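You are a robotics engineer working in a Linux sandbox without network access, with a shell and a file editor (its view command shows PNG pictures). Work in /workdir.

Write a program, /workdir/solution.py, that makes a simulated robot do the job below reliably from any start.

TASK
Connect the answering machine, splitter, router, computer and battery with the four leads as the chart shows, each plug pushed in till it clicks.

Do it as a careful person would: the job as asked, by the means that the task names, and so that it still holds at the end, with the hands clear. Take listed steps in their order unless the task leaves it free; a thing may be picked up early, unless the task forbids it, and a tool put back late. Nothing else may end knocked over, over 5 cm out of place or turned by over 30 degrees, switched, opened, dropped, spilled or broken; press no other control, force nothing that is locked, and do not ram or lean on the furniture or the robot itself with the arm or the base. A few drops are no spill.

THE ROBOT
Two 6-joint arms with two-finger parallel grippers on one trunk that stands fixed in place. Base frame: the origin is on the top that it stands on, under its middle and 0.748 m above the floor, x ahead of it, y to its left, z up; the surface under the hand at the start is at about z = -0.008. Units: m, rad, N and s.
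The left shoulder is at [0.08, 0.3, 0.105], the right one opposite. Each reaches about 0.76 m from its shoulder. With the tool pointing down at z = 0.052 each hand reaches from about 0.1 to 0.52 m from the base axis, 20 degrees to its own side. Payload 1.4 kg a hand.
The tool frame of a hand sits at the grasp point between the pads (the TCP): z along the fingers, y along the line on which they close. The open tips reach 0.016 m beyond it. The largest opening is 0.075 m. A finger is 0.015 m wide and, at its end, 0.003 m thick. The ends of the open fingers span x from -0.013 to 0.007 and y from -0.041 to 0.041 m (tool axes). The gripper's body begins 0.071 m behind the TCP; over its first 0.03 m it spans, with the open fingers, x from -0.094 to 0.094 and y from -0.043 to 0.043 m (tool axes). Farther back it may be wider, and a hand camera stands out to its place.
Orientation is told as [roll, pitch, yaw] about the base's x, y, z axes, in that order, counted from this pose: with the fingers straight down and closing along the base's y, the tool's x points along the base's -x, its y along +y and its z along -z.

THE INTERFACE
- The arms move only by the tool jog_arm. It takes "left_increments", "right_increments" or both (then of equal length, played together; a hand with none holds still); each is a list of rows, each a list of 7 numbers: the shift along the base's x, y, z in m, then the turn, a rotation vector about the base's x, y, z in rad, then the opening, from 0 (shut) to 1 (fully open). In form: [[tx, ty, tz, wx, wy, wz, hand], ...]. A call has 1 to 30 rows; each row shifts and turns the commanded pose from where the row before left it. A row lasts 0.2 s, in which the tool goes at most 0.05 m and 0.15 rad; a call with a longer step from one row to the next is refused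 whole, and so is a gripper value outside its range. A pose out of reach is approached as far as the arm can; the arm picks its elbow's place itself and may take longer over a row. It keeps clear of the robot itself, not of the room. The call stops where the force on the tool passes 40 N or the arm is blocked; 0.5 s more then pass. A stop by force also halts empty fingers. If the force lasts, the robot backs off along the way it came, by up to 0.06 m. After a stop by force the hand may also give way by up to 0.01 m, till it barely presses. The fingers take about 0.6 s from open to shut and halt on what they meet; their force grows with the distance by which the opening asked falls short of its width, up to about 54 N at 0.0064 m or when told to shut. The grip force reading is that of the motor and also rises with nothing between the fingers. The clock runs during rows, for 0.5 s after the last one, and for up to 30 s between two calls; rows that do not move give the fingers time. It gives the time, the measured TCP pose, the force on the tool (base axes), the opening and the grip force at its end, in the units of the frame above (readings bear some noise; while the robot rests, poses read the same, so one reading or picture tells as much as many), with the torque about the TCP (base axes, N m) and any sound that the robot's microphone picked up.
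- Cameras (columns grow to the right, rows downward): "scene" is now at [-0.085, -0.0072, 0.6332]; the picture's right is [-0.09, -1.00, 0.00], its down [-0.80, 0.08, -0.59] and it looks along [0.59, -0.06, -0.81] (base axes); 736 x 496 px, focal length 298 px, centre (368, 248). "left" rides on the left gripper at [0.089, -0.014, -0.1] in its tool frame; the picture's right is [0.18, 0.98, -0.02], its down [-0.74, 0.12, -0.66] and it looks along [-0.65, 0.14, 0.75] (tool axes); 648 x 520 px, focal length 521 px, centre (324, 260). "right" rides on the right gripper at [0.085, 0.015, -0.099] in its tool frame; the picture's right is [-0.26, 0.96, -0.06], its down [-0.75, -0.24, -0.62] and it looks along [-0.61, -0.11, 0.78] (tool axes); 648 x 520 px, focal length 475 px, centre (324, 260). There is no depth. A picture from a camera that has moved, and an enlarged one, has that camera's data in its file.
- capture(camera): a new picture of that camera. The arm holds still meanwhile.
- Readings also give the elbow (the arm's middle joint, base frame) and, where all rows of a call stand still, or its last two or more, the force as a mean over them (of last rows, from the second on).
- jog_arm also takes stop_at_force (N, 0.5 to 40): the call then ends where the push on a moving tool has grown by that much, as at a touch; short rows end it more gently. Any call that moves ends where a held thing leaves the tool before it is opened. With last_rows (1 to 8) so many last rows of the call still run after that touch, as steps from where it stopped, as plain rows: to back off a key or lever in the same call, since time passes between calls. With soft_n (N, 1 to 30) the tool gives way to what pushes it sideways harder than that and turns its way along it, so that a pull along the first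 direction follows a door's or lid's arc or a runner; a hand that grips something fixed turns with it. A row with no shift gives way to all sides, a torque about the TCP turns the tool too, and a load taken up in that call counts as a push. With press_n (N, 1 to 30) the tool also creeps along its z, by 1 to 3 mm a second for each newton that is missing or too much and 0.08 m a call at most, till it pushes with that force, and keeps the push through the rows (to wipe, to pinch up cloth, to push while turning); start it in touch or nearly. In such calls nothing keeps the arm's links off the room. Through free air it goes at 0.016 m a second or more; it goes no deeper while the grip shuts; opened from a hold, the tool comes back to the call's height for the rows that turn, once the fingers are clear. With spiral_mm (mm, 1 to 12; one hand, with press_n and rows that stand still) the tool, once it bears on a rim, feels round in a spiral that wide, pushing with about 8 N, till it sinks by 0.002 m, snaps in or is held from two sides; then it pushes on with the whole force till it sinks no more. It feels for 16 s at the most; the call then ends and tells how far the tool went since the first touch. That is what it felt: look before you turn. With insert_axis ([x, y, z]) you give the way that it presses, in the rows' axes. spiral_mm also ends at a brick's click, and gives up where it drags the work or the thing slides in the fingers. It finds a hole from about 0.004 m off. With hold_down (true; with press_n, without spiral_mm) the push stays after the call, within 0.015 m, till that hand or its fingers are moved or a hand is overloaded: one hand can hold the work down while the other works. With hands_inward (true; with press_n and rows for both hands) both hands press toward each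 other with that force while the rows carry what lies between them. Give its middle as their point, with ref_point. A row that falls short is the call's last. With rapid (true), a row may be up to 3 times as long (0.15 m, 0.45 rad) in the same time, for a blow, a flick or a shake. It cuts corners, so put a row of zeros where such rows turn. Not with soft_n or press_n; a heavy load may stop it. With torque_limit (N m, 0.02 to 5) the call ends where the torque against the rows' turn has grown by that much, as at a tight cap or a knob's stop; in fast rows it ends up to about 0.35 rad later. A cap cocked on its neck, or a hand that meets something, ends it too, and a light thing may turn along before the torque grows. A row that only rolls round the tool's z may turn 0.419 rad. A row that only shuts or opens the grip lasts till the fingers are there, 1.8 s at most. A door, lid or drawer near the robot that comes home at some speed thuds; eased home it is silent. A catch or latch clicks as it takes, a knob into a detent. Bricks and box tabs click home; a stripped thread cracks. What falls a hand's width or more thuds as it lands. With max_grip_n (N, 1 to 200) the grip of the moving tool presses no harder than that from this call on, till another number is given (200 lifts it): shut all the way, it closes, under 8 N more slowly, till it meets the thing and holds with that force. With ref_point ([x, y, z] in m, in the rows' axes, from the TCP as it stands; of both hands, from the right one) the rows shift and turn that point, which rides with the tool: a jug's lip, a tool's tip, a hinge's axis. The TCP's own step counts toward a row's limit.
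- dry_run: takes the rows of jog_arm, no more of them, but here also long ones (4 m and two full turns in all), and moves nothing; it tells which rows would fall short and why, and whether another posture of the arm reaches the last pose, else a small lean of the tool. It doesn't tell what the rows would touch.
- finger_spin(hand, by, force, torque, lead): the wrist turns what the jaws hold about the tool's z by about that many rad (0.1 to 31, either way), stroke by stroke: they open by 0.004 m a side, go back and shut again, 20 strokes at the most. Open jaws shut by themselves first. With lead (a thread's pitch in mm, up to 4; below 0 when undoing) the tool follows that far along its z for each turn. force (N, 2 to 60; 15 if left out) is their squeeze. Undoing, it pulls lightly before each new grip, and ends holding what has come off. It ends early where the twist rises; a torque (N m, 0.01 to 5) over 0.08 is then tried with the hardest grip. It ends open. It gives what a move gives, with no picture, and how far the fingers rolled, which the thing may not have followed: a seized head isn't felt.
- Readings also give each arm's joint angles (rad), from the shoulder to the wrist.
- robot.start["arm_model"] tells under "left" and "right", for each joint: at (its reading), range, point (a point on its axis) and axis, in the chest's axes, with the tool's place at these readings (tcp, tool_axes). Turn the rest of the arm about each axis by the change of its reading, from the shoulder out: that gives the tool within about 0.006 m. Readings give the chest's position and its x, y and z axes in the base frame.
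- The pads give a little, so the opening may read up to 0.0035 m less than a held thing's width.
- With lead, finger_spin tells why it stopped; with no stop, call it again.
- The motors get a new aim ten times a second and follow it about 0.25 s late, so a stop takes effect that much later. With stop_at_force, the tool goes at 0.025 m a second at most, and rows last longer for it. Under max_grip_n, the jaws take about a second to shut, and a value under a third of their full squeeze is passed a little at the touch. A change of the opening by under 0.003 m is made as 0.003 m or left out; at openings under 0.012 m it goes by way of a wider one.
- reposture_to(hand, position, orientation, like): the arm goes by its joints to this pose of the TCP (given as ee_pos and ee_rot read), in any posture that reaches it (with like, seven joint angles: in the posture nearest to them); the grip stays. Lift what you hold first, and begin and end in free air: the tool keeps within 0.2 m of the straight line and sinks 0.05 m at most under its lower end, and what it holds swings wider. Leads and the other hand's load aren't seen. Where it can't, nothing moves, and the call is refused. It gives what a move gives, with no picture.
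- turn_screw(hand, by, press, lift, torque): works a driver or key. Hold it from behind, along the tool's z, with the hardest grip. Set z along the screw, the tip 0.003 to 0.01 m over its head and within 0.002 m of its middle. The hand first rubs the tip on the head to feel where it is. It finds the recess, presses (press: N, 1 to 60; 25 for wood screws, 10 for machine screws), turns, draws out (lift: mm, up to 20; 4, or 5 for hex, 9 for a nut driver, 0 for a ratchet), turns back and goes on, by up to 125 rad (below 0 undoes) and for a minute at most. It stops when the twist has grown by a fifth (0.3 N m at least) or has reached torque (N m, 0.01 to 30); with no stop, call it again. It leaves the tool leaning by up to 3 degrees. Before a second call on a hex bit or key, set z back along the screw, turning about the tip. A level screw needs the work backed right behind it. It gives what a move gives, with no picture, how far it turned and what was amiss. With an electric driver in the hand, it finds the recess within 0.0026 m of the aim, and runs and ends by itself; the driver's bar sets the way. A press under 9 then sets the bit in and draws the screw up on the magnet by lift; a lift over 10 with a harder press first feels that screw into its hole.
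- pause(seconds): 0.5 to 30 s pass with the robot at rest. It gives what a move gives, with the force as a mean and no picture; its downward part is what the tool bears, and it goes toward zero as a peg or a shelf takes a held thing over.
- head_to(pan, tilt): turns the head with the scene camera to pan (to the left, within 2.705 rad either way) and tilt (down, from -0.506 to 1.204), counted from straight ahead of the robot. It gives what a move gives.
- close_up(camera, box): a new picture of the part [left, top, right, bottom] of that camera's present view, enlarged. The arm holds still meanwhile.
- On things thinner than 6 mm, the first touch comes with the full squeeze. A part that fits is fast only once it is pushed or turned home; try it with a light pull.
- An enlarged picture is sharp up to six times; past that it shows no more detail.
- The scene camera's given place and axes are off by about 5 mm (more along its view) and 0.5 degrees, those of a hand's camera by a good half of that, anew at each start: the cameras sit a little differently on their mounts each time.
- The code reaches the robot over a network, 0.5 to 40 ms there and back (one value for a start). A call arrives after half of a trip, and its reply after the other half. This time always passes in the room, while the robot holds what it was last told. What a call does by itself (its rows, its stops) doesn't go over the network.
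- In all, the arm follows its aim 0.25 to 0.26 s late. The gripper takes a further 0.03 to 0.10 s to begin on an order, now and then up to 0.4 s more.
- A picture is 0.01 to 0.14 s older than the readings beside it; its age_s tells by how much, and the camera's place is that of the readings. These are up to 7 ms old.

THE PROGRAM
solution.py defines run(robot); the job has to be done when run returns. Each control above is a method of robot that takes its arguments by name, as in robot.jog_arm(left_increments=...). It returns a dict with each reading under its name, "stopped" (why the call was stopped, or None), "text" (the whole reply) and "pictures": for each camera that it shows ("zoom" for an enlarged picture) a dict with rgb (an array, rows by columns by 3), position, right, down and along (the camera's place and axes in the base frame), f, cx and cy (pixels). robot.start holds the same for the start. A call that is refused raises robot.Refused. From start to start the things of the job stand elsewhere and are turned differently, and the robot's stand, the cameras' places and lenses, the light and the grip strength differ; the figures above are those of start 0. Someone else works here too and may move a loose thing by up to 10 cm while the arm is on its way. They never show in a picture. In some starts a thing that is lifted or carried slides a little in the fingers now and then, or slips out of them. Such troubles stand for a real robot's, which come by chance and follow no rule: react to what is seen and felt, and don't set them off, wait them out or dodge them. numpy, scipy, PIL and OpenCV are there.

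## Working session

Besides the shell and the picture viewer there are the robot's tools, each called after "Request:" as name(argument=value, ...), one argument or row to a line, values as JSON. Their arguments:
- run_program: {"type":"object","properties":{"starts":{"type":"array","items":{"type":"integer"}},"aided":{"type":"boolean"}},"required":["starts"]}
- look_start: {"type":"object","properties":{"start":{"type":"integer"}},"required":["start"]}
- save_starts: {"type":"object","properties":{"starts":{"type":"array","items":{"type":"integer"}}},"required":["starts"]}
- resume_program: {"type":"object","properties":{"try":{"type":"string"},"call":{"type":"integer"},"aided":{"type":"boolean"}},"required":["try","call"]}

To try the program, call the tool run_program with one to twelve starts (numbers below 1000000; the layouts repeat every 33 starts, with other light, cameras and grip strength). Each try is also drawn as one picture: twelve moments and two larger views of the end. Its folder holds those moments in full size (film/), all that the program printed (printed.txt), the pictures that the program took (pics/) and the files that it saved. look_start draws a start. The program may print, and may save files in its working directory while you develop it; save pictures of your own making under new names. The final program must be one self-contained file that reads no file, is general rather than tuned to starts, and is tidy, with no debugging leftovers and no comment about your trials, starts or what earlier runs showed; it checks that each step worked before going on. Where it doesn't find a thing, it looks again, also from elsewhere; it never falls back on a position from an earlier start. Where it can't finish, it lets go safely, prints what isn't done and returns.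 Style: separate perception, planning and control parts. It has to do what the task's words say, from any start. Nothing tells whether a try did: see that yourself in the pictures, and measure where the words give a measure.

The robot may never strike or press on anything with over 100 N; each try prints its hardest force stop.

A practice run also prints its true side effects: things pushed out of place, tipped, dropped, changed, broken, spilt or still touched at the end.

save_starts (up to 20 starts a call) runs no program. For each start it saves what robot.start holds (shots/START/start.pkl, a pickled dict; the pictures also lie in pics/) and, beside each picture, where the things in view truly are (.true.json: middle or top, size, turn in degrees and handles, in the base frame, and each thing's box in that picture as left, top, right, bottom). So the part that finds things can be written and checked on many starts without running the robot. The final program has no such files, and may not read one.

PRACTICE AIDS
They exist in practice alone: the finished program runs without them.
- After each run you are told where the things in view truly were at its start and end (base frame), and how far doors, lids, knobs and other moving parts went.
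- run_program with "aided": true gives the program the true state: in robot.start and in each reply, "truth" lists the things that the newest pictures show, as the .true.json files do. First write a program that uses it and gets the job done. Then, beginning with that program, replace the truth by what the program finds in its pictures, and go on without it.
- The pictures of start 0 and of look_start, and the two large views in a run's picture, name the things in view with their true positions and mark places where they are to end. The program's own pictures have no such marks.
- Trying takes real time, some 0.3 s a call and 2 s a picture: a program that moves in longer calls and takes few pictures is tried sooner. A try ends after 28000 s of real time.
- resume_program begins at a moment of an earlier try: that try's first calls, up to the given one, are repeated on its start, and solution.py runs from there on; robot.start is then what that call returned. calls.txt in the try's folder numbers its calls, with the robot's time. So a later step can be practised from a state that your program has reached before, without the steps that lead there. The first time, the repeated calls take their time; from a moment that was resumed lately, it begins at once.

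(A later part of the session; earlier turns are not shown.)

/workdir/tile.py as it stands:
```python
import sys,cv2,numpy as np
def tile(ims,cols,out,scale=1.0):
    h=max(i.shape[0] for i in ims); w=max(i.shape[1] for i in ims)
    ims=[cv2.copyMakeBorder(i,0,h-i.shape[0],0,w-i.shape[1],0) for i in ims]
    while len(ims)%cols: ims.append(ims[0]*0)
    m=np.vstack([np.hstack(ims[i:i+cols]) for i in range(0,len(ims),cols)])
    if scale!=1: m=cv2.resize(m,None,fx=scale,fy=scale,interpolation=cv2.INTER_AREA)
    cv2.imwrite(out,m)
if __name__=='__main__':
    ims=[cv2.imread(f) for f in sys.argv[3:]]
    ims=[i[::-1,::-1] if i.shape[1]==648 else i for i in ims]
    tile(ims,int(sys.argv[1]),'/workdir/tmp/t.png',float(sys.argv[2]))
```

View /workdir/tmp/t2.png

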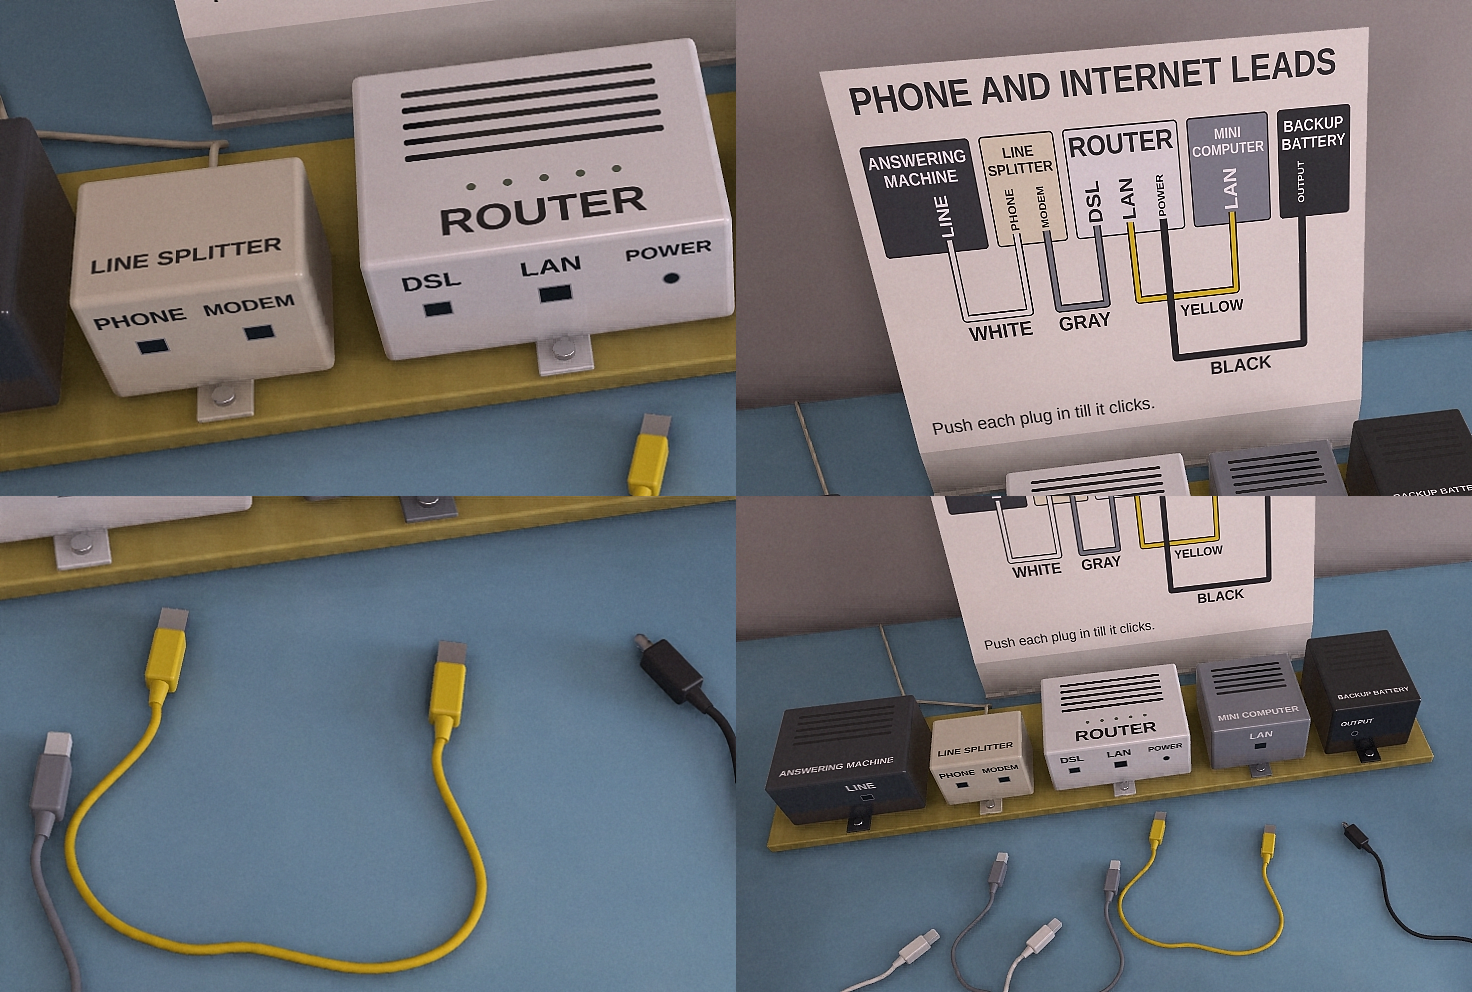

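View /workdir/tmp/t.png

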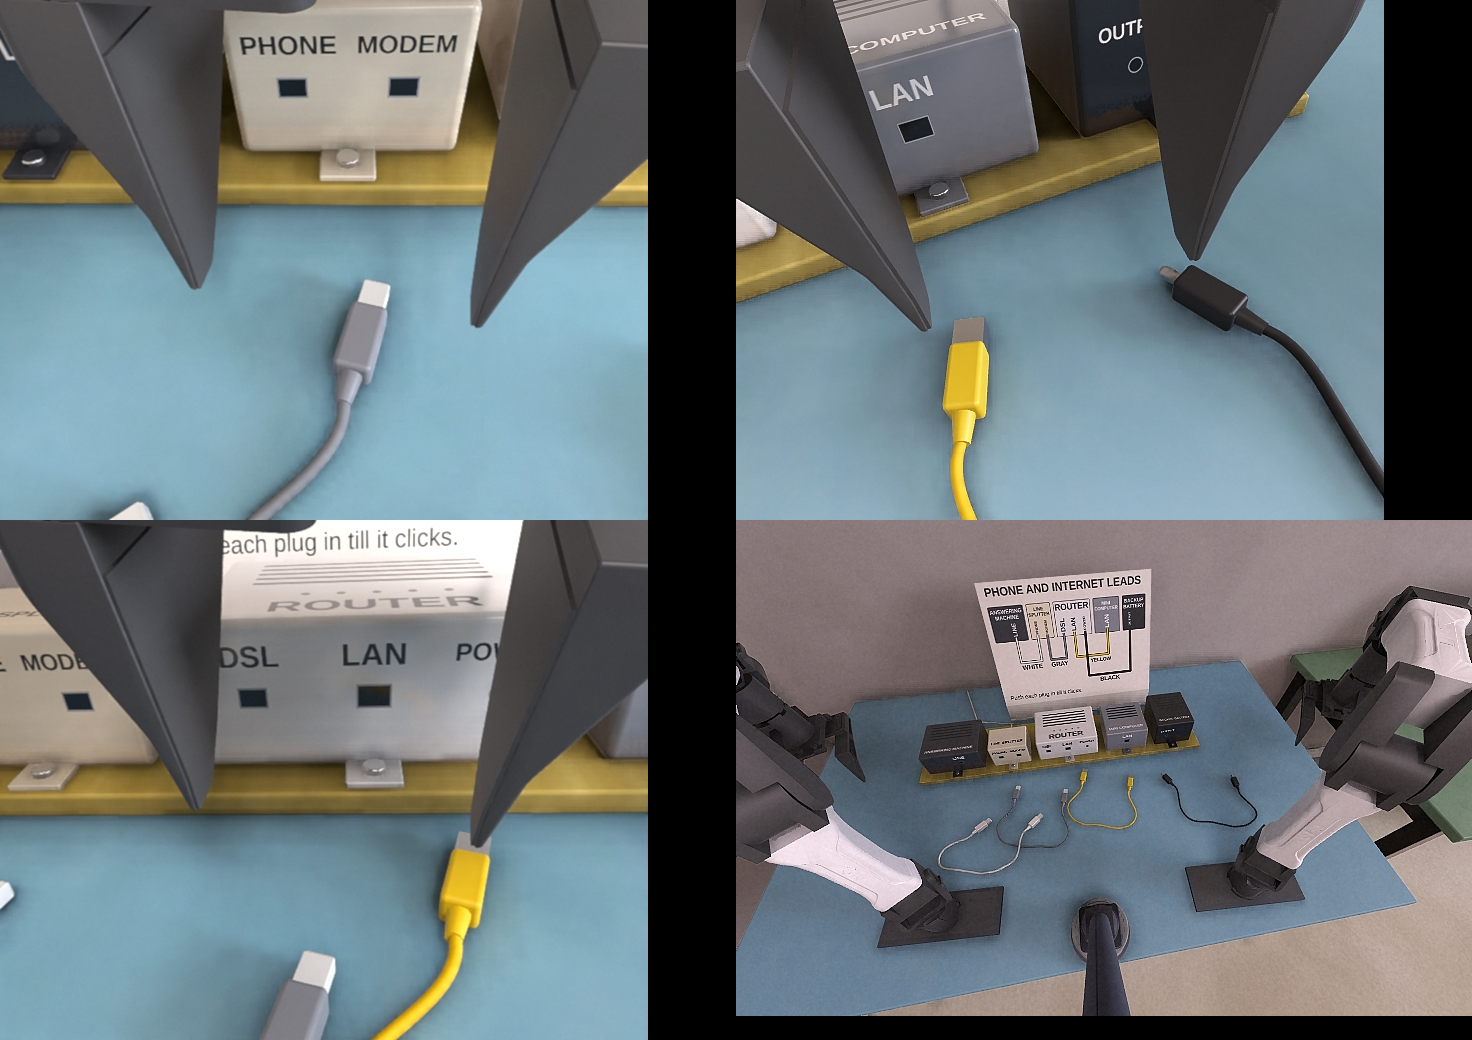

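View /workdir/runs/004_start0/film.png

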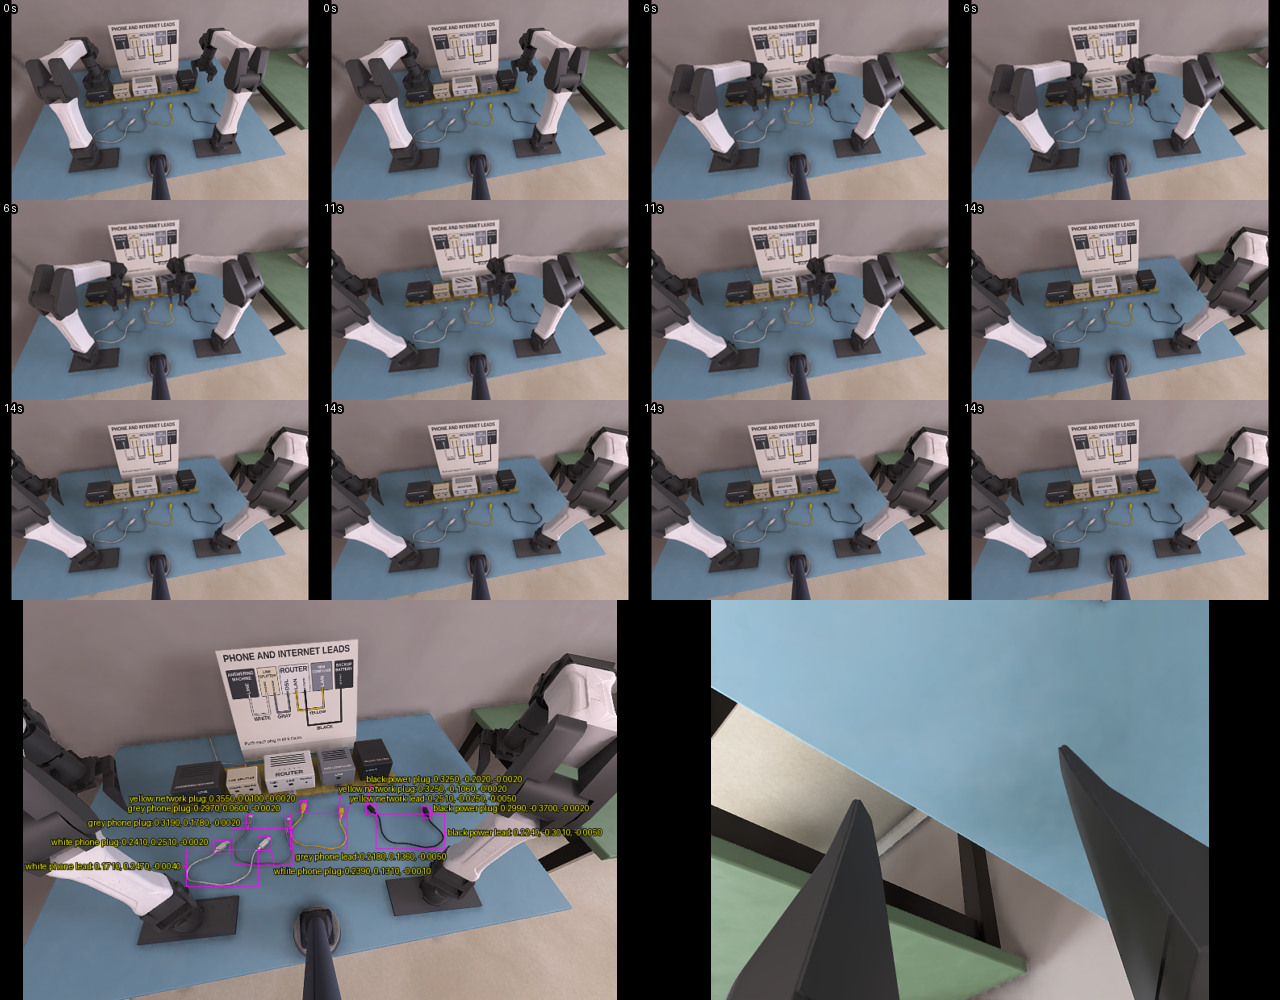

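```bash
cd /workdir; python3 - <<'E'
import pickle,numpy as np
from scipy.spatial.transform import Rotation as Rot
np.set_printoptions(precision=3,suppress=True,linewidth=200)
R0=np.diag([-1.,1,-1])
for s in range(0,33,2):
    d=pickle.load(open(f'shots/{s}/start.pkl','rb'))
    o=f'{s} '
    for h in('left','right'):
        c=d['pictures'][h]
        R=Rot.from_euler('xyz',d[h+'_ee_rot']).as_matrix()@R0
        o+=f"{R.T@(c['position']-d[h+'_ee_pos'])} r{R.T@c['right']} a{R.T@c['along']} {c['f']} {c['rgb'].shape[:2]}|" if h=='left' else f"{R.T@(c['position']-d[h+'_ee_pos'])} {c['f']}|"
    c=d['pictures']['scene']
    print(o,c['position'],c['f'],c['rgb'].shape[:2],d['head pan, tilt'])
E
```

```text
0 [ 0.089 -0.015 -0.1  ] r[ 0.183  0.983 -0.022] a[-0.646  0.138  0.751] 521.3 (520, 648)|[ 0.084  0.014 -0.1  ] 474.7| [-0.085 -0.007  0.633] 298.4 (496, 736) [-0.094, 0.941]
2 [ 0.082 -0.02  -0.094] r[ 0.17   0.985 -0.037] a[-0.662  0.142  0.736] 462.4 (520, 648)|[ 0.087  0.014 -0.1  ] 474.1| [-0.091  0.013  0.627] 330.4 (496, 736) [0.192, 1.023]
4 [ 0.087 -0.013 -0.1  ] r[0.235 0.971 0.032] a[-0.58   0.114  0.806] 477.8 (520, 648)|[ 0.077  0.016 -0.1  ] 527.4| [-0.098  0.01   0.621] 290.2 (496, 736) [0.162, 1.121]
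6 [ 0.082 -0.016 -0.099] r[ 0.199  0.98  -0.006] a[-0.622  0.131  0.772] 533.7 (520, 648)|[ 0.078  0.018 -0.098] 504.3| [-0.084 -0.007  0.634] 372.5 (496, 736) [-0.091, 0.929]
8 [ 0.079 -0.012 -0.095] r[ 0.292  0.957 -0.001] a[-0.61   0.187  0.77 ] 450.5 (520, 648)|[ 0.081  0.02  -0.1  ] 456.2| [-0.087 -0.009  0.631] 337.1 (496, 736) [-0.127, 0.972]
10 [ 0.079 -0.012 -0.098] r[ 0.243  0.969 -0.035] a[-0.645  0.189  0.741] 471.9 (520, 648)|[ 0.076  0.01  -0.096] 454.5| [-0.092  0.021  0.628] 288.0 (496, 736) [0.297, 1.007]
12 [ 0.076 -0.021 -0.096] r[0.221 0.973 0.066] a[-0.649  0.096  0.755] 478.3 (520, 648)|[ 0.074  0.01  -0.095] 468.8| [-0.087  0.02   0.634] 352.6 (496, 736) [0.265, 0.93]
14 [ 0.081 -0.019 -0.095] r[0.25  0.967 0.052] a[-0.592  0.109  0.799] 504.6 (520, 648)|[ 0.077  0.011 -0.098] 507.4| [-0.088  0.002  0.63 ] 274.7 (496, 736) [0.023, 0.986]
16 [ 0.085 -0.014 -0.096] r[0.267 0.961 0.068] a[-0.632  0.121  0.766] 496.9 (520, 648)|[ 0.078  0.011 -0.1  ] 454.6| [-0.106 -0.044  0.626] 332.1 (496, 736) [-0.691, 1.033]
18 [ 0.083 -0.013 -0.099] r[0.194 0.978 0.081] a[-0.61   0.055  0.79 ] 450.0 (520, 648)|[ 0.085  0.011 -0.097] 467.9| [-0.095  0.009  0.623] 372.8 (496, 736) [0.141, 1.091]
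20 [ 0.078 -0.013 -0.096] r[0.254 0.967 0.008] a[-0.638  0.161  0.753] 544.7 (520, 648)|[ 0.077  0.015 -0.1  ] 518.2| [-0.099  0.017  0.621] 312.4 (496, 736) [0.262, 1.115]
22 [ 0.085 -0.016 -0.1  ] r[0.302 0.952 0.04 ] a[-0.618  0.164  0.769] 457.0 (520, 648)|[ 0.081  0.014 -0.099] 504.1| [-0.098  0.042  0.632] 281.5 (496, 736) [0.59, 0.949]
24 [ 0.079 -0.017 -0.097] r[0.26  0.965 0.041] a[-0.641  0.14   0.755] 499.8 (520, 648)|[ 0.078  0.009 -0.096] 470.7| [-0.098  0.02   0.622] 351.0 (496, 736) [0.314, 1.1]
26 [ 0.082 -0.015 -0.096] r[0.203 0.974 0.097] a[-0.693  0.073  0.717] 472.9 (520, 648)|[ 0.079  0.015 -0.097] 523.9| [-0.078  0.005  0.642] 279.7 (496, 736) [0.068, 0.826]
28 [ 0.084 -0.017 -0.097] r[ 0.244  0.97  -0.02 ] a[-0.61   0.169  0.774] 549.5 (520, 648)|[ 0.081  0.011 -0.101] 505.5| [-0.089  0.002  0.628] 278.9 (496, 736) [0.026, 1.011]
30 [ 0.084 -0.012 -0.095] r[ 0.252  0.967 -0.042] a[-0.614  0.194  0.765] 471.9 (520, 648)|[ 0.08   0.016 -0.098] 541.2| [-0.091  0.015  0.627] 374.9 (496, 736) [0.211, 1.019]
32 [ 0.077 -0.016 -0.095] r[ 0.212  0.974 -0.077] a[-0.627  0.196  0.754] 511.9 (520, 648)|[ 0.077  0.017 -0.096] 476.7| [-0.098 -0.011  0.621] 314.4 (496, 736) [-0.171, 1.119]
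```

```bash
cd /workdir; df -h . | tail -1; mkdir -p src; cat > kin.py <<'E'
import numpy as np, cv2
from scipy.spatial.transform import Rotation
DOWN = np.diag([-1.0, 1.0, -1.0])
def rot(v): return cv2.Rodrigues(np.asarray(v,float))[0]
def rotvec(R): return Rotation.from_matrix(R).as_rotvec()
def frame(R=None,p=(0,0,0)):
    T=np.eye(4); 
    if R is not None: T[:3,:3]=R
    T[:3,3]=p; return T
def inv(T): return frame(T[:3,:3].T,-T[:3,:3].T@T[:3,3])
def rpy(r): return Rotation.from_euler('xyz',r).as_matrix()
def tool(p,r): return frame(rpy(r)@DOWN,p)
J=[0,1,3,4,5,6]
class Kin:
    def __init__(s,start,h):
        m=start['arm_model'][h]; c=np.array(start['chest position'])
        s.at=np.array(m['at'])[J]; s.lo,s.hi=np.array(m['range'])[J].T
        s.pt=np.array(m['point'])[J]+c; s.ax=np.array(m['axis'])[J]; s.ax/=np.linalg.norm(s.ax,axis=1)[:,None]
        u,_,v=np.linalg.svd(np.array(m['tool_axes']).T)
        s.home=frame(u@v,np.array(m['tcp'])+c)
    def fk(s,q,full=False):
        T=np.eye(4); P=[];A=[]
        for p,a,d in zip(s.pt,s.ax,q-s.at):
            P.append(T[:3,:3]@p+T[:3,3]);A.append(T[:3,:3]@a)
            R=rot(a*d); T=T@frame(R,p-R@p)
        T=T@s.home
        return (T,np.array(P),np.array(A)) if full else T
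    def ik(s,T,q=None):
        if q is None:
            q=s.at.copy(); d=T[:3,3]-s.pt[0]; a=np.arctan2(d[1],d[0]); q[0]=a*s.ax[0,2]
            q[5]=(np.arctan2(-T[1,0],-T[0,0])-a)*np.sign(s.ax[5,2])
        for i in range(60):
            F,P,A=s.fk(q,True)
            e=np.r_[T[:3,3]-F[:3,3],0.2*rotvec(T[:3,:3]@F[:3,:3].T)]
            if np.linalg.norm(e)<1e-5: return q
            Jm=np.vstack([np.cross(A,F[:3,3]-P).T,0.2*A.T])
            dq=np.linalg.solve(Jm.T@Jm+1e-5*np.eye(6),Jm.T@e)
            q=np.clip(q+dq*min(1,0.4/np.abs(dq).max()),s.lo,s.hi)
        return None
E
cat > dev.py <<'E'
import pickle, cv2, numpy as np, time
class Rec:
    def __init__(s,robot):
        s._r=robot; s.start=robot.start; s.Refused=robot.Refused; s._f=open('rec.pkl','wb'); s._put('start',{},robot.start); s.n=0
    def _put(s,name,kw,r):
        r=dict(r); r['pictures']={k:{**v,'rgb':cv2.imencode('.png',v['rgb'])[1]} for k,v in r.get('pictures',{}).items()}
        pickle.dump((name,kw,r),s._f); s._f.flush()
    def __getattr__(s,name):
        def f(**kw):
            s.n+=1
            try: r=getattr(s._r,name)(**kw)
            except s.Refused as e:
                s._put(name,kw,{'refused':str(e)}); raise
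            s._put(name,kw,r); return r
        return f
def load(path,dec=True):
    out=[]
    with open(path+'/rec.pkl','rb') as f:
        while True:
            try: e=pickle.load(f)
            except EOFError: break
            if dec:
                for v in e[2]['pictures'].values(): v['rgb']=cv2.imdecode(v['rgb'],1)
            out.append(e)
    return out
E
python3 - <<'E'
import pickle,sys
from kin import *
np.set_printoptions(precision=3,suppress=True,linewidth=200)
d=pickle.load(open('shots/0/start.pkl','rb'))
k=Kin(d,'left')
L=pickle.load(open('runs/004_start0/log.pkl','rb'))
for r in L:
    if 'left_ee_pos' in r:
        T=k.fk(np.array(r['left_joint angles'])[J]); M=tool(r['left_ee_pos'],r['left_ee_rot'])
        print((T[:3,3]-M[:3,3])*1000, np.degrees(rotvec(T[:3,:3]@M[:3,:3].T)), r['left_joint angles'])
for tilt in (0,0.2,0.35,0.5):
  for z in (0.02,0.1):
    print('tilt',tilt,'z',z)
    for x in np.arange(0.6,0.05,-0.05):
        print(f'{x:.2f}',''.join('#' if k.ik(tool([x,y,z],[0,-tilt,0])) is not None else '.' for y in np.arange(0.7,-0.31,-0.05)), end='  ')
    print()
for p,r in (([0.05,0.6,0.15],[0,-0.5,1.6]),([0.0,0.55,0.12],[0,-0.3,1.8]),([0.15,0.55,0.12],[0,-0.3,1.2])): print(k.ik(tool(p,r)))
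E
```

```text
/dev/vda        252G  1.6G   80G   2% /
[-0.351  0.413 -0.053] [0.048 0.054 0.001] [0.312, 0.225, 0.0, 1.602, 1.323, 1.571, 0.312]
[-0.107  0.227  0.189] [-0.035 -0.008  0.059] [0.386, 0.206, 0.0, 1.89, 1.035, 1.569, 0.387]
[-0.452  0.253  0.165] [0.009 0.098 0.001] [0.386, 0.206, 0.0, 1.89, 1.037, 1.569, 0.386]
[0.378 0.024 0.662] [-0.09   0.024  0.054] [0.778, 0.34, 0.0, 1.665, 0.922, 1.78, 0.757]
[-0.429  0.124 -0.041] [-0.038  0.043  0.109] [-0.651, 0.079, 0.0, 1.503, 1.527, 1.56, -0.194]
[-0.448  0.063 -0.041] [-0.138  0.121 -0.008] [-0.651, 0.079, 0.0, 1.503, 1.527, 1.56, -0.195]
tilt 0 z 0.02
0.60 .....................  0.55 .....................  0.50 .....#######.........  0.45 ...###########.......  0.40 ..#############......  0.35 .###############.....  0.30 #################....  0.25 ##################...  0.20 ##################...  0.15 ##################...  0.10 ###################..  
tilt 0 z 0.1
0.60 .....................  0.55 .....................  0.50 .....................  0.45 ......#####..........  0.40 ....#########........  0.35 ..#############......  0.30 .###############.....  0.25 .###############.....  0.20 #################....  0.15 #################....  0.10 #################....  
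tilt 0.2 z 0.02
0.60 .....................  0.55 .....#######.........  0.50 ...###########.......  0.45 ..#############......  0.40 .###############.....  0.35 #################....  0.30 ##################...  0.25 ##################...  0.20 ##################...  0.15 ###################..  0.10 ###################..  
tilt 0.2 z 0.1
0.60 .....................  0.55 .....................  0.50 .....#######.........  0.45 ...###########.......  0.40 ..#############......  0.35 .###############.....  0.30 #################....  0.25 #################....  0.20 #################....  0.15 ##################...  0.10 ##################...  
tilt 0.35 z 0.02
0.60 ......#####..........  0.55 ....#########........  0.50 ..#############......  0.45 .###############.....  0.40 #################....  0.35 #################....  0.30 ##################...  0.25 ##################...  0.20 ###################..  0.15 ###################..  0.10 ###################..  
tilt 0.35 z 0.1
0.60 .....................  0.55 .....#######.........  0.50 ...###########.......  0.45 ..#############......  0.40 .###############.....  0.35 #################....  0.30 #################....  0.25 #################....  0.20 ##################...  0.15 ##################...  0.10 ##################...  
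tilt 0.5 z 0.02
0.60 ....#########........  0.55 ..#############......  0.50 .###############.....  0.45 #################....  0.40 #################....  0.35 ##################...  0.30 ##################...  0.25 ###################..  0.20 ###################..  0.15 ###################..  0.10 ########.##########..  
tilt 0.5 z 0.1
0.60 ......#####..........  0.55 ...###########.......  0.50 ..#############......  0.45 .###############.....  0.40 #################....  0.35 #################....  0.30 ##################...  0.25 ##################...  0.20 ##################...  0.15 ##################...  0.10 #######...########...  
[-1.604 -0.184  1.926  0.899  1.569 -0.004]
[-1.806 -0.168  1.991  1.019  1.569 -0.006]
[-1.225 -0.135  1.963  1.014  1.563 -0.024]
```

```bash
cd /workdir; cat > ex.py <<'E'
from kin import *
import dev
np.set_printoptions(precision=4,suppress=True,linewidth=200)
class X:
    def __init__(s,robot):
        s.r=dev.Rec(robot); s.last=robot.start; s.op={h:min(1,robot.start[h+'_opening']/0.075) for h in('left','right')}
        s.cmd={h:s.pose(h) for h in s.op}
    def pose(s,h): return tool(s.last[h+'_ee_pos'],s.last[h+'_ee_rot'])
    def go(s,n=None,hold=0,quiet=False,**kw):
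        tg={h:kw.pop(h) for h in('left','right') if h in kw}
        D={h:np.r_[T[:3,3]-s.cmd[h][:3,3],rotvec(T[:3,:3]@s.cmd[h][:3,:3].T)] for h,T in tg.items()}
        n=n or int(max(max(np.linalg.norm(d[:3])/0.03,np.linalg.norm(d[3:])/0.12) for d in D.values()))+1
        r=s.last=s.r.jog_arm(**{h+'_increments':[[*(d/n),s.op[h]]]*n+[[0]*6+[s.op[h]]]*hold for h,d in D.items()},**kw)
        s.cmd.update(tg)
        for h,T in tg.items():
            M=s.pose(h)
            if not quiet: print(s.r.n,h,T[:3,3],'err',((M-T)[:3,3]*1000).round(1),np.degrees(rotvec(M[:3,:3]@T[:3,:3].T)).round(1),r[h+'_force'],r[h+'_opening'],r[h+'_finger_force'],r['stopped'],r['time_s'],{k:v for k,v in r.items() if not k.startswith(('left','right','chest','head','text','truth','pict','stopped','time_s'))})
        return r
    def pic(s,c): return s.r.capture(camera=c)['pictures'][c]
    def zoom(s,c,u,v,z):
        W,H=(736,496) if c=='scene' else (648,520)
        w,h=W/z/2,H/z/2; u=np.clip(u,w,W-w); v=np.clip(v,h,H-h)
        return s.r.close_up(camera=c,box=[int(u-w),int(v-h),int(u+w),int(v+h)])['pictures']['zoom']
def proj(c,p):
    d=np.asarray(p)-c['position']; return c['cx']+c['f']*(d@c['right'])/(d@c['along']),c['cy']+c['f']*(d@c['down'])/(d@c['along'])
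E
cat > solution.py <<'E'
import sys; sys.path.insert(0,'/workdir')
from ex import *
def run(robot):
    x=X(robot)
    x.go(left=tool([0.33,0.4,0.15],[0,-0.3,0.4]),right=tool([0.33,-0.4,0.15],[0,-0.3,-0.4]))
    x.go(left=tool([0.05,0.6,0.15],[0,-0.5,1.6]),right=tool([0.05,-0.6,0.15],[0,-0.5,-1.6]))
    c=x.pic('scene')
    for p in ([0.44,0.28,0.03],[0.44,0.12,0.03],[0.46,-0.05,0.03],[0.47,-0.2,0.03],[0.28,0.17,0],[0.32,-0.25,0],[0.32,-0.02,0]):
        x.zoom('scene',*proj(c,p),6)
    x.go(left=tool([0.3,0.4,0.15],[0,-0.35,0.4]),right=tool([0.3,-0.4,0.15],[0,-0.35,-0.4]))
    for y in (0.3,0.17,0.04):
        x.go(left=tool([0.37-0.07*y,y,0.09],[0,-0.35,0.07]),right=tool([0.37-0.07*(y-0.3),y-0.3,0.09],[0,-0.35,0.07]),hold=2)
        x.pic('left');x.pic('right')
        x.go(left=tool([0.385-0.07*y,y,0.035],[0,-0.35,0.07]),right=tool([0.385-0.07*(y-0.3),y-0.3,0.035],[0,-0.35,0.07]),hold=2)
        x.pic('left');x.pic('right')
    x.go(left=tool([0.3,0.1,0.09],[0,-0.35,0]),right=tool([0.3,-0.3,0.12],[0,-0.35,0]))
    x.op['left']=0.17
    x.go(left=tool([0.28,0.08,0.05],[0,0,0]),right=tool([0.28,-0.12,0.08],[0,-0.85,1.57]),hold=2)
    x.pic('right'); c=x.pic('left')
    c=x.pic('scene'); x.zoom('scene',*proj(c,[0.28,0.08,0.12]),4)
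    x.go(right=tool([0.3,-0.3,0.12],[0,-0.35,0]))
    p=np.array([0.33,0.1,0.04])
    x.go(left=tool(p,[0,-0.35,0]),hold=2)
    for ax in (1,2,0):
        for st in [1]*5+[-1]*8:
            p[ax]+=st*0.0008
            x.go(left=tool(p,[0,-0.35,0]))
E
```

```text
(no output)
```

Request:
run_program(
  starts=[0],
  aided=true,
)

```text
start 0: the program ran to its end; ended at 58 s after 76 calls; force stops 0; side effects: none; picture: runs/005_start0/film.png
truly, at the start (base frame, m): white phone lead middle [0.171, 0.247, -0.004]; white phone plug middle [0.241, 0.251, -0.002], turned -139.0 degrees; white phone plug middle [0.239, 0.131, -0.001], turned -134.0 degrees; grey phone lead middle [0.218, 0.136, -0.005]; grey phone plug middle [0.319, 0.178, -0.002], turned -101.0 degrees; grey phone plug middle [0.297, 0.06, -0.002], turned -101.0 degrees; yellow network lead middle [0.251, -0.025, -0.005]; yellow network plug middle [0.355, 0.01, -0.002], turned -104.0 degrees; yellow network plug middle [0.325, -0.106, -0.002], turned -104.0 degrees; black power lead middle [0.224, -0.301, -0.005]; black power plug middle [0.325, -0.202, -0.002], turned -61.0 degrees; black power plug middle [0.299, -0.37, -0.002], turned -87.0 degrees; wiring chart middle [0.669, 0.009, 0.16], turned -86.0 degrees
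truly, at the end (base frame, m): white phone lead middle [0.171, 0.247, -0.004]; white phone plug middle [0.241, 0.251, -0.002], turned -139.0 degrees; white phone plug middle [0.239, 0.131, -0.001], turned -134.0 degrees; grey phone lead middle [0.218, 0.136, -0.005]; grey phone plug middle [0.319, 0.178, -0.002], turned -101.0 degrees; grey phone plug middle [0.297, 0.06, -0.002], turned -101.0 degrees; yellow network lead middle [0.251, -0.025, -0.005]; yellow network plug middle [0.355, 0.01, -0.002], turned -104.0 degrees; yellow network plug middle [0.325, -0.106, -0.002], turned -104.0 degrees; black power lead middle [0.224, -0.301, -0.005]; black power plug middle [0.325, -0.202, -0.002], turned -61.0 degrees; black power plug middle [0.299, -0.37, -0.002], turned -87.0 degrees; wiring chart middle [0.669, 0.009, 0.16], turned -86.0 degrees
e 41.4 {}
54 left [0.33   0.0976 0.0432] err [-0.5  1.1 -2.3] [-0.   0.2  0.1] [1.5, -0.4, -0.8] 0.013 0.0 None 42.1 {}
55 left [0.33   0.0976 0.044 ] err [ 0.6  1.3 -1.5] [-0.1  0.2  0.1] [0.1, 0.4, -0.9] 0.013 0.1 None 42.9 {}
56 left [0.33   0.0976 0.0432] err [ 0.4  1.  -0.7] [-0.   0.2  0.1] [-0.1, 0.9, -0.3] 0.013 0.1 None 43.6 {}
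57 left [0.33   0.0976 0.0424] err [ 0.5  1.  -0. ] [-0.1  0.2  0.1] [0.1, -0.1, -0.4] 0.013 0.0 None 44.3 {}
58 left [0.33   0.0976 0.0416] err [0.4 1.5 0.2] [-0.1  0.2  0.2] [1.5, -0.6, 0.2] 0.013 0.0 None 45.0 {}
59 left [0.33   0.0976 0.0408] err [0.5 1.1 1. ] [-0.1  0.2  0.2] [0.2, -0.3, 0.4] 0.013 0.1 None 45.8 {}
60 left [0.33   0.0976 0.04  ] err [1.7 0.8 0.9] [-0.2  0.1  0.3] [0.8, 0.1, 0.8] 0.013 0.0 None 46.5 {}
61 left [0.33   0.0976 0.0392] err [1.8 1.4 0.6] [-0.2  0.1  0.3] [-2.4, 1.6, -0.2] 0.013 0.2 None 47.2 {}
62 left [0.33   0.0976 0.0384] err [1.2 0.5 1.4] [-0.2  0.1  0.2] [0.1, -0.2, -0.1] 0.013 0.1 None 47.9 {}
63 left [0.33   0.0976 0.0376] err [0.8 1.2 0.6] [-0.2  0.1  0.2] [0.1, -0.8, 1.2] 0.013 0.1 None 48.7 {}
64 left [0.3308 0.0976 0.0376] err [0.2 1.6 0.4] [-0.1  0.1  0.1] [-0.9, 0.3, 0.3] 0.013 0.2 None 49.4 {}
65 left [0.3316 0.0976 0.0376] err [0.2 1.7 0.2] [-0.2 -0.   0.2] [-0.1, -0.1, -0.2] 0.013 0.1 None 50.1 {}
66 left [0.3324 0.0976 0.0376] err [-0.4  1.2 -0.3] [-0.1  0.2  0.1] [-0.9, 0.9, -0.9] 0.013 0.0 None 50.8 {}
67 left [0.3332 0.0976 0.0376] err [-0.6  1.2 -1.6] [-0.   0.2  0.1] [-0.3, 0.9, -1.1] 0.013 0.1 None 51.5 {}
68 left [0.334  0.0976 0.0376] err [-0.6  0.5 -0.4] [-0.1  0.1  0.2] [-0.7, 0.8, 0.4] 0.013 0.0 None 52.3 {}
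69 left [0.3332 0.0976 0.0376] err [-0.7 -0.3  0. ] [-0.1  0.1 -0. ] [1.0, -0.5, -0.7] 0.013 0.0 None 53.0 {}
70 left [0.3324 0.0976 0.0376] err [ 0.8  0.2 -0.1] [-0.1  0.1  0.1] [-1.1, 0.6, 1.1] 0.013 0.0 None 53.7 {}
71 left [0.3316 0.0976 0.0376] err [ 1.4  0.1 -0.1] [-0.1  0.2  0.1] [0.2, -0.9, 0.8] 0.013 0.1 None 54.4 {}
72 left [0.3308 0.0976 0.0376] err [ 0.8  0.7 -1.7] [ 0.   0.3 -0.1] [2.6, -1.9, -0.5] 0.013 0.0 None 55.2 {}
73 left [0.33   0.0976 0.0376] err [ 0.5  1.5 -2.8] [0.1 0.3 0. ] [1.1, -0.9, 1.0] 0.013 0.0 None 55.9 {}
74 left [0.3292 0.0976 0.0376] err [ 1.9  1.9 -1.6] [-0.   0.2  0.2] [-1.1, 0.3, 0.4] 0.013 0.1 None 56.6 {}
75 left [0.3284 0.0976 0.0376] err [ 2.   0.9 -1.6] [-0.   0.2  0.1] [0.7, -0.3, 0.6] 0.013 0.1 None 57.3 {}
76 left [0.3276 0.0976 0.0376] err [ 2.8  0.9 -1.6] [-0.   0.2  0.1] [0.1, -0.3, 0.6] 0.013 0.1 None 58.0 {}
```

```bash
cd /workdir; d=$(ls -d runs/*|tail -1); cat $d/printed.txt; ls $d/pics/*.png
```

```text
1 left [0.33 0.4  0.15] err [ 0.7 -1.4 -0.5] [ 0.1  0.2 -0.4] [-1.9, -0.1, -0.8] 0.0749 0.1 None 1.7 {}
1 right [ 0.33 -0.4   0.15] err [ 1.5  1.1 -0.9] [-0.2  0.2 -0.3] [1.8, -0.3, 1.3] 0.0749 0.1 None 1.7 {}
2 left [0.05 0.6  0.15] err [ 0.2 -3.   0.4] [-0.5  0.1 -0.1] [1.4, -2.3, -2.1] 0.0749 0.0 None 4.6 {}
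2 right [ 0.05 -0.6   0.15] err [-0.5  2.4  1.2] [0.3 0.2 0.5] [-0.4, 2.1, -1.3] 0.0749 0.0 None 4.6 {}
11 left [0.3  0.4  0.15] err [-1.2  0.3  1.2] [-0.1  0.2  0.4] [-2.2, 0.1, -1.2] 0.0749 0.0 None 7.6 {}
11 right [ 0.3  -0.4   0.15] err [-0.7  1.  -1.3] [ 0.3 -0.1  0.4] [-1.7, 0.8, -1.2] 0.0749 0.0 None 7.6 {}
12 left [0.349 0.3   0.09 ] err [-0.8  2.5  0.4] [-0.   0.1  0. ] [-1.1, -0.3, -0.3] 0.0749 0.1 None 11.4 {}
12 right [0.37 0.   0.09] err [-0.3 -1.1  1.7] [ 0.4  0.1 -0.1] [-0.1, -0.9, -0.7] 0.0749 0.0 None 11.4 {}
15 left [0.364 0.3   0.035] err [-2.4  0.9  2.8] [-0.1 -0.2 -0.2] [0.1, 0.0, 0.9] 0.0749 0.0 None 12.8 {}
15 right [0.385 0.    0.035] err [1.4 0.1 2.9] [ 0.3 -0.3 -0.1] [-0.5, -0.3, 0.1] 0.0749 0.1 None 12.8 {}
18 left [0.3581 0.17   0.09  ] err [-1.4  3.6  0. ] [-0.3 -0.1 -0.2] [-2.4, 0.7, -2.4] 0.0749 0.0 None 14.8 {}
18 right [ 0.3791 -0.13    0.09  ] err [ 3.   0.7 -2.7] [ 0.  -0.2 -0.2] [0.0, 0.4, 0.0] 0.0749 0.0 None 14.8 {}
21 left [0.3731 0.17   0.035 ] err [-1.1 -0.4  1.7] [-0.1 -0.2 -0.2] [0.9, -0.5, -0.3] 0.0749 0.1 None 16.1 {}
21 right [ 0.3941 -0.13    0.035 ] err [ 0.8 -0.9 -0.4] [ 0.1 -0.2 -0.1] [1.4, 2.0, 1.4] 0.0749 0.0 None 16.1 {}
24 left [0.3672 0.04   0.09  ] err [0.8 2.3 0.4] [-0.4  0.  -0.3] [-0.8, 1.2, 0.0] 0.0749 0.1 None 18.1 {}
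24 right [ 0.3882 -0.26    0.09  ] err [-1.6  0.2 -0.6] [-0.1  0.3 -0.3] [0.0, 0.1, 0.0] 0.0749 0.1 None 18.1 {}
27 left [0.3822 0.04   0.035 ] err [-0.4  2.6  2.9] [-0.1 -0.1 -0.2] [-0.6, -0.5, 2.6] 0.0749 0.0 None 19.5 {}
27 right [ 0.4032 -0.26    0.035 ] err [ 1.4 -0.8  3.8] [ 0.  -0.2 -0.1] [-1.7, -0.1, 0.3] 0.0749 0.0 None 19.5 {}
30 left [0.3  0.1  0.09] err [ 3.3  1.7 -1.4] [ 0.2 -0.1  0.3] [1.0, -2.0, 0.6] 0.0749 0.0 None 21.1 {}
30 right [ 0.3  -0.3   0.12] err [-0.7 -0.1 -2.6] [-0.2  0.3  0.1] [1.7, 0.8, -0.8] 0.0749 0.1 None 21.1 {}
31 left [0.28 0.08 0.05] err [ 0.6  1.1 -0.1] [-0.2 -0.2 -0.2] [0.1, 0.8, -0.5] 0.013 0.0 None 24.9 {}
31 right [ 0.28 -0.12  0.08] err [ 0.9  0.9 -1.6] [-0.3  0.1 -0.1] [-1.1, 0.9, -0.7] 0.0749 0.0 None 24.9 {}
36 right [ 0.3  -0.3   0.12] err [ 0.4  0.8 -0.4] [0.2 0.1 0.2] [-2.4, -0.4, -1.6] 0.0749 0.0 None 28.3 {}
37 left [0.33 0.1  0.04] err [-0.3  1.6 -1.9] [0.2 0.5 0.2] [0.4, -1.1, 0.6] 0.013 0.0 None 29.9 {}
38 left [0.33   0.1008 0.04  ] err [-0.1  1.  -1.9] [0.2 0.5 0.2] [0.6, -0.5, 0.0] 0.013 0.3 None 30.6 {}
39 left [0.33   0.1016 0.04  ] err [ 0.1  0.4 -2. ] [0.2 0.5 0.2] [-0.1, 0.1, 0.8] 0.013 0.1 None 31.3 {}
40 left [0.33   0.1024 0.04  ] err [-0.6  1.3 -2.3] [0.3 0.5 0.1] [1.0, -1.7, -0.3] 0.013 0.1 None 32.0 {}
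41 left [0.33   0.1032 0.04  ] err [-0.4  0.8 -2.5] [0.3 0.5 0.1] [0.2, -0.3, 0.4] 0.013 0.1 None 32.7 {}
42 left [0.33  0.104 0.04 ] err [-0.9  0.8 -2.3] [0.2 0.3 0.1] [-0.4, 0.1, -0.8] 0.013 0.2 None 33.5 {}
43 left [0.33   0.1032 0.04  ] err [-0.9  1.6 -2.4] [0.3 0.3 0.1] [0.2, -0.9, 0.2] 0.013 0.1 None 34.2 {}
44 left [0.33   0.1024 0.04  ] err [-1.2  1.9 -2.4] [ 0.3  0.3 -0. ] [0.8, -0.8, -0.6] 0.013 0.0 None 34.9 {}
45 left [0.33   0.1016 0.04  ] err [-0.8  2.4 -2. ] [ 0.2  0.3 -0.1] [-0.1, 0.3, -1.0] 0.013 0.1 None 35.6 {}
46 left [0.33   0.1008 0.04  ] err [-0.2  2.5 -1.3] [0.1 0.2 0. ] [-0.6, 0.7, -0.3] 0.013 0.1 None 36.4 {}
47 left [0.33 0.1  0.04] err [ 0.2  2.7 -0.7] [0.  0.2 0. ] [-0.2, 1.1, 0.1] 0.013 0.2 None 37.1 {}
48 left [0.33   0.0992 0.04  ] err [ 0.6  2.5 -0.5] [0.  0.2 0. ] [-0.5, 1.5, -1.2] 0.013 0.1 None 37.8 {}
49 left [0.33   0.0984 0.04  ] err [ 0.1  1.8 -0.6] [-0.1  0.1  0.1] [-0.9, 1.3, 0.0] 0.013 0.1 None 38.5 {}
50 left [0.33   0.0976 0.04  ] err [ 0.9  1.5 -0.6] [-0.2  0.1  0.1] [-1.7, 2.8, -1.2] 0.013 0.1 None 39.3 {}
51 left [0.33   0.0976 0.0408] err [ 1.1  1.8 -1.3] [-0.2  0.1  0.1] [-0.1, 1.2, 0.2] 0.013 0.1 None 40.0 {}
52 left [0.33   0.0976 0.0416] err [ 0.5  1.6 -1.4] [-0.1  0.2  0.1] [-3.0, 2.9, -0.3] 0.013 0.1 None 40.7 {}
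53 left [0.33   0.0976 0.0424] err [ 0.5  1.1 -1.3] [-0.1  0.2  0.1] [-0.2, 0.6, 0.6] 0.013 0.0 None 41.4 {}
54 left [0.33   0.0976 0.0432] err [-0.5  1.1 -2.3] [-0.   0.2  0.1] [1.5, -0.4, -0.8] 0.013 0.0 None 42.1 {}
55 left [0.33   0.0976 0.044 ] err [ 0.6  1.3 -1.5] [-0.1  0.2  0.1] [0.1, 0.4, -0.9] 0.013 0.1 None 42.9 {}
56 left [0.33   0.0976 0.0432] err [ 0.4  1.  -0.7] [-0.   0.2  0.1] [-0.1, 0.9, -0.3] 0.013 0.1 None 43.6 {}
57 left [0.33   0.0976 0.0424] err [ 0.5  1.  -0. ] [-0.1  0.2  0.1] [0.1, -0.1, -0.4] 0.013 0.0 None 44.3 {}
58 left [0.33   0.0976 0.0416] err [0.4 1.5 0.2] [-0.1  0.2  0.2] [1.5, -0.6, 0.2] 0.013 0.0 None 45.0 {}
59 left [0.33   0.0976 0.0408] err [0.5 1.1 1. ] [-0.1  0.2  0.2] [0.2, -0.3, 0.4] 0.013 0.1 None 45.8 {}
60 left [0.33   0.0976 0.04  ] err [1.7 0.8 0.9] [-0.2  0.1  0.3] [0.8, 0.1, 0.8] 0.013 0.0 None 46.5 {}
61 left [0.33   0.0976 0.0392] err [1.8 1.4 0.6] [-0.2  0.1  0.3] [-2.4, 1.6, -0.2] 0.013 0.2 None 47.2 {}
62 left [0.33   0.0976 0.0384] err [1.2 0.5 1.4] [-0.2  0.1  0.2] [0.1, -0.2, -0.1] 0.013 0.1 None 47.9 {}
63 left [0.33   0.0976 0.0376] err [0.8 1.2 0.6] [-0.2  0.1  0.2] [0.1, -0.8, 1.2] 0.013 0.1 None 48.7 {}
64 left [0.3308 0.0976 0.0376] err [0.2 1.6 0.4] [-0.1  0.1  0.1] [-0.9, 0.3, 0.3] 0.013 0.2 None 49.4 {}
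65 left [0.3316 0.0976 0.0376] err [0.2 1.7 0.2] [-0.2 -0.   0.2] [-0.1, -0.1, -0.2] 0.013 0.1 None 50.1 {}
66 left [0.3324 0.0976 0.0376] err [-0.4  1.2 -0.3] [-0.1  0.2  0.1] [-0.9, 0.9, -0.9] 0.013 0.0 None 50.8 {}
67 left [0.3332 0.0976 0.0376] err [-0.6  1.2 -1.6] [-0.   0.2  0.1] [-0.3, 0.9, -1.1] 0.013 0.1 None 51.5 {}
68 left [0.334  0.0976 0.0376] err [-0.6  0.5 -0.4] [-0.1  0.1  0.2] [-0.7, 0.8, 0.4] 0.013 0.0 None 52.3 {}
69 left [0.3332 0.0976 0.0376] err [-0.7 -0.3  0. ] [-0.1  0.1 -0. ] [1.0, -0.5, -0.7] 0.013 0.0 None 53.0 {}
70 left [0.3324 0.0976 0.0376] err [ 0.8  0.2 -0.1] [-0.1  0.1  0.1] [-1.1, 0.6, 1.1] 0.013 0.0 None 53.7 {}
71 left [0.3316 0.0976 0.0376] err [ 1.4  0.1 -0.1] [-0.1  0.2  0.1] [0.2, -0.9, 0.8] 0.013 0.1 None 54.4 {}
72 left [0.3308 0.0976 0.0376] err [ 0.8  0.7 -1.7] [ 0.   0.3 -0.1] [2.6, -1.9, -0.5] 0.013 0.0 None 55.2 {}
73 left [0.33   0.0976 0.0376] err [ 0.5  1.5 -2.8] [0.1 0.3 0. ] [1.1, -0.9, 1.0] 0.013 0.0 None 55.9 {}
74 left [0.3292 0.0976 0.0376] err [ 1.9  1.9 -1.6] [-0.   0.2  0.2] [-1.1, 0.3, 0.4] 0.013 0.1 None 56.6 {}
75 left [0.3284 0.0976 0.0376] err [ 2.   0.9 -1.6] [-0.   0.2  0.1] [0.7, -0.3, 0.6] 0.013 0.1 None 57.3 {}
76 left [0.3276 0.0976 0.0376] err [ 2.8  0.9 -1.6] [-0.   0.2  0.1] [0.1, -0.3, 0.6] 0.013 0.1 None 58.0 {}
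runs/005_start0/pics/000_left.png
runs/005_start0/pics/000_right.png
runs/005_start0/pics/000_scene.png
runs/005_start0/pics/003_scene.png
runs/005_start0/pics/004_zoom.png
runs/005_start0/pics/005_zoom.png
runs/005_start0/pics/006_zoom.png
runs/005_start0/pics/007_zoom.png
runs/005_start0/pics/008_zoom.png
runs/005_start0/pics/009_zoom.png
runs/005_start0/pics/010_zoom.png
runs/005_start0/pics/014_left.png
runs/005_start0/pics/015_right.png
runs/005_start0/pics/017_left.png
runs/005_start0/pics/018_right.png
runs/005_start0/pics/020_left.png
runs/005_start0/pics/021_right.png
runs/005_start0/pics/023_left.png
runs/005_start0/pics/024_right.png
runs/005_start0/pics/027_left.png
runs/005_start0/pics/028_right.png
runs/005_start0/pics/030_left.png
runs/005_start0/pics/031_right.png
runs/005_start0/pics/035_right.png
runs/005_start0/pics/036_left.png
runs/005_start0/pics/037_scene.png
runs/005_start0/pics/038_zoom.png
```

```bash
cd /workdir/runs/005_start0/pics; python3 /workdir/tile.py 2 1 004_zoom.png 005_zoom.png 006_zoom.png 007_zoom.png; cp /workdir/tmp/t.png /workdir/tmp/t2.png;  python3 /workdir/tile.py 3 0.75 035_right.png 036_left.png 038_zoom.png 017_left.png 018_right.png 031_right.png
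```

```text
(no output)
```

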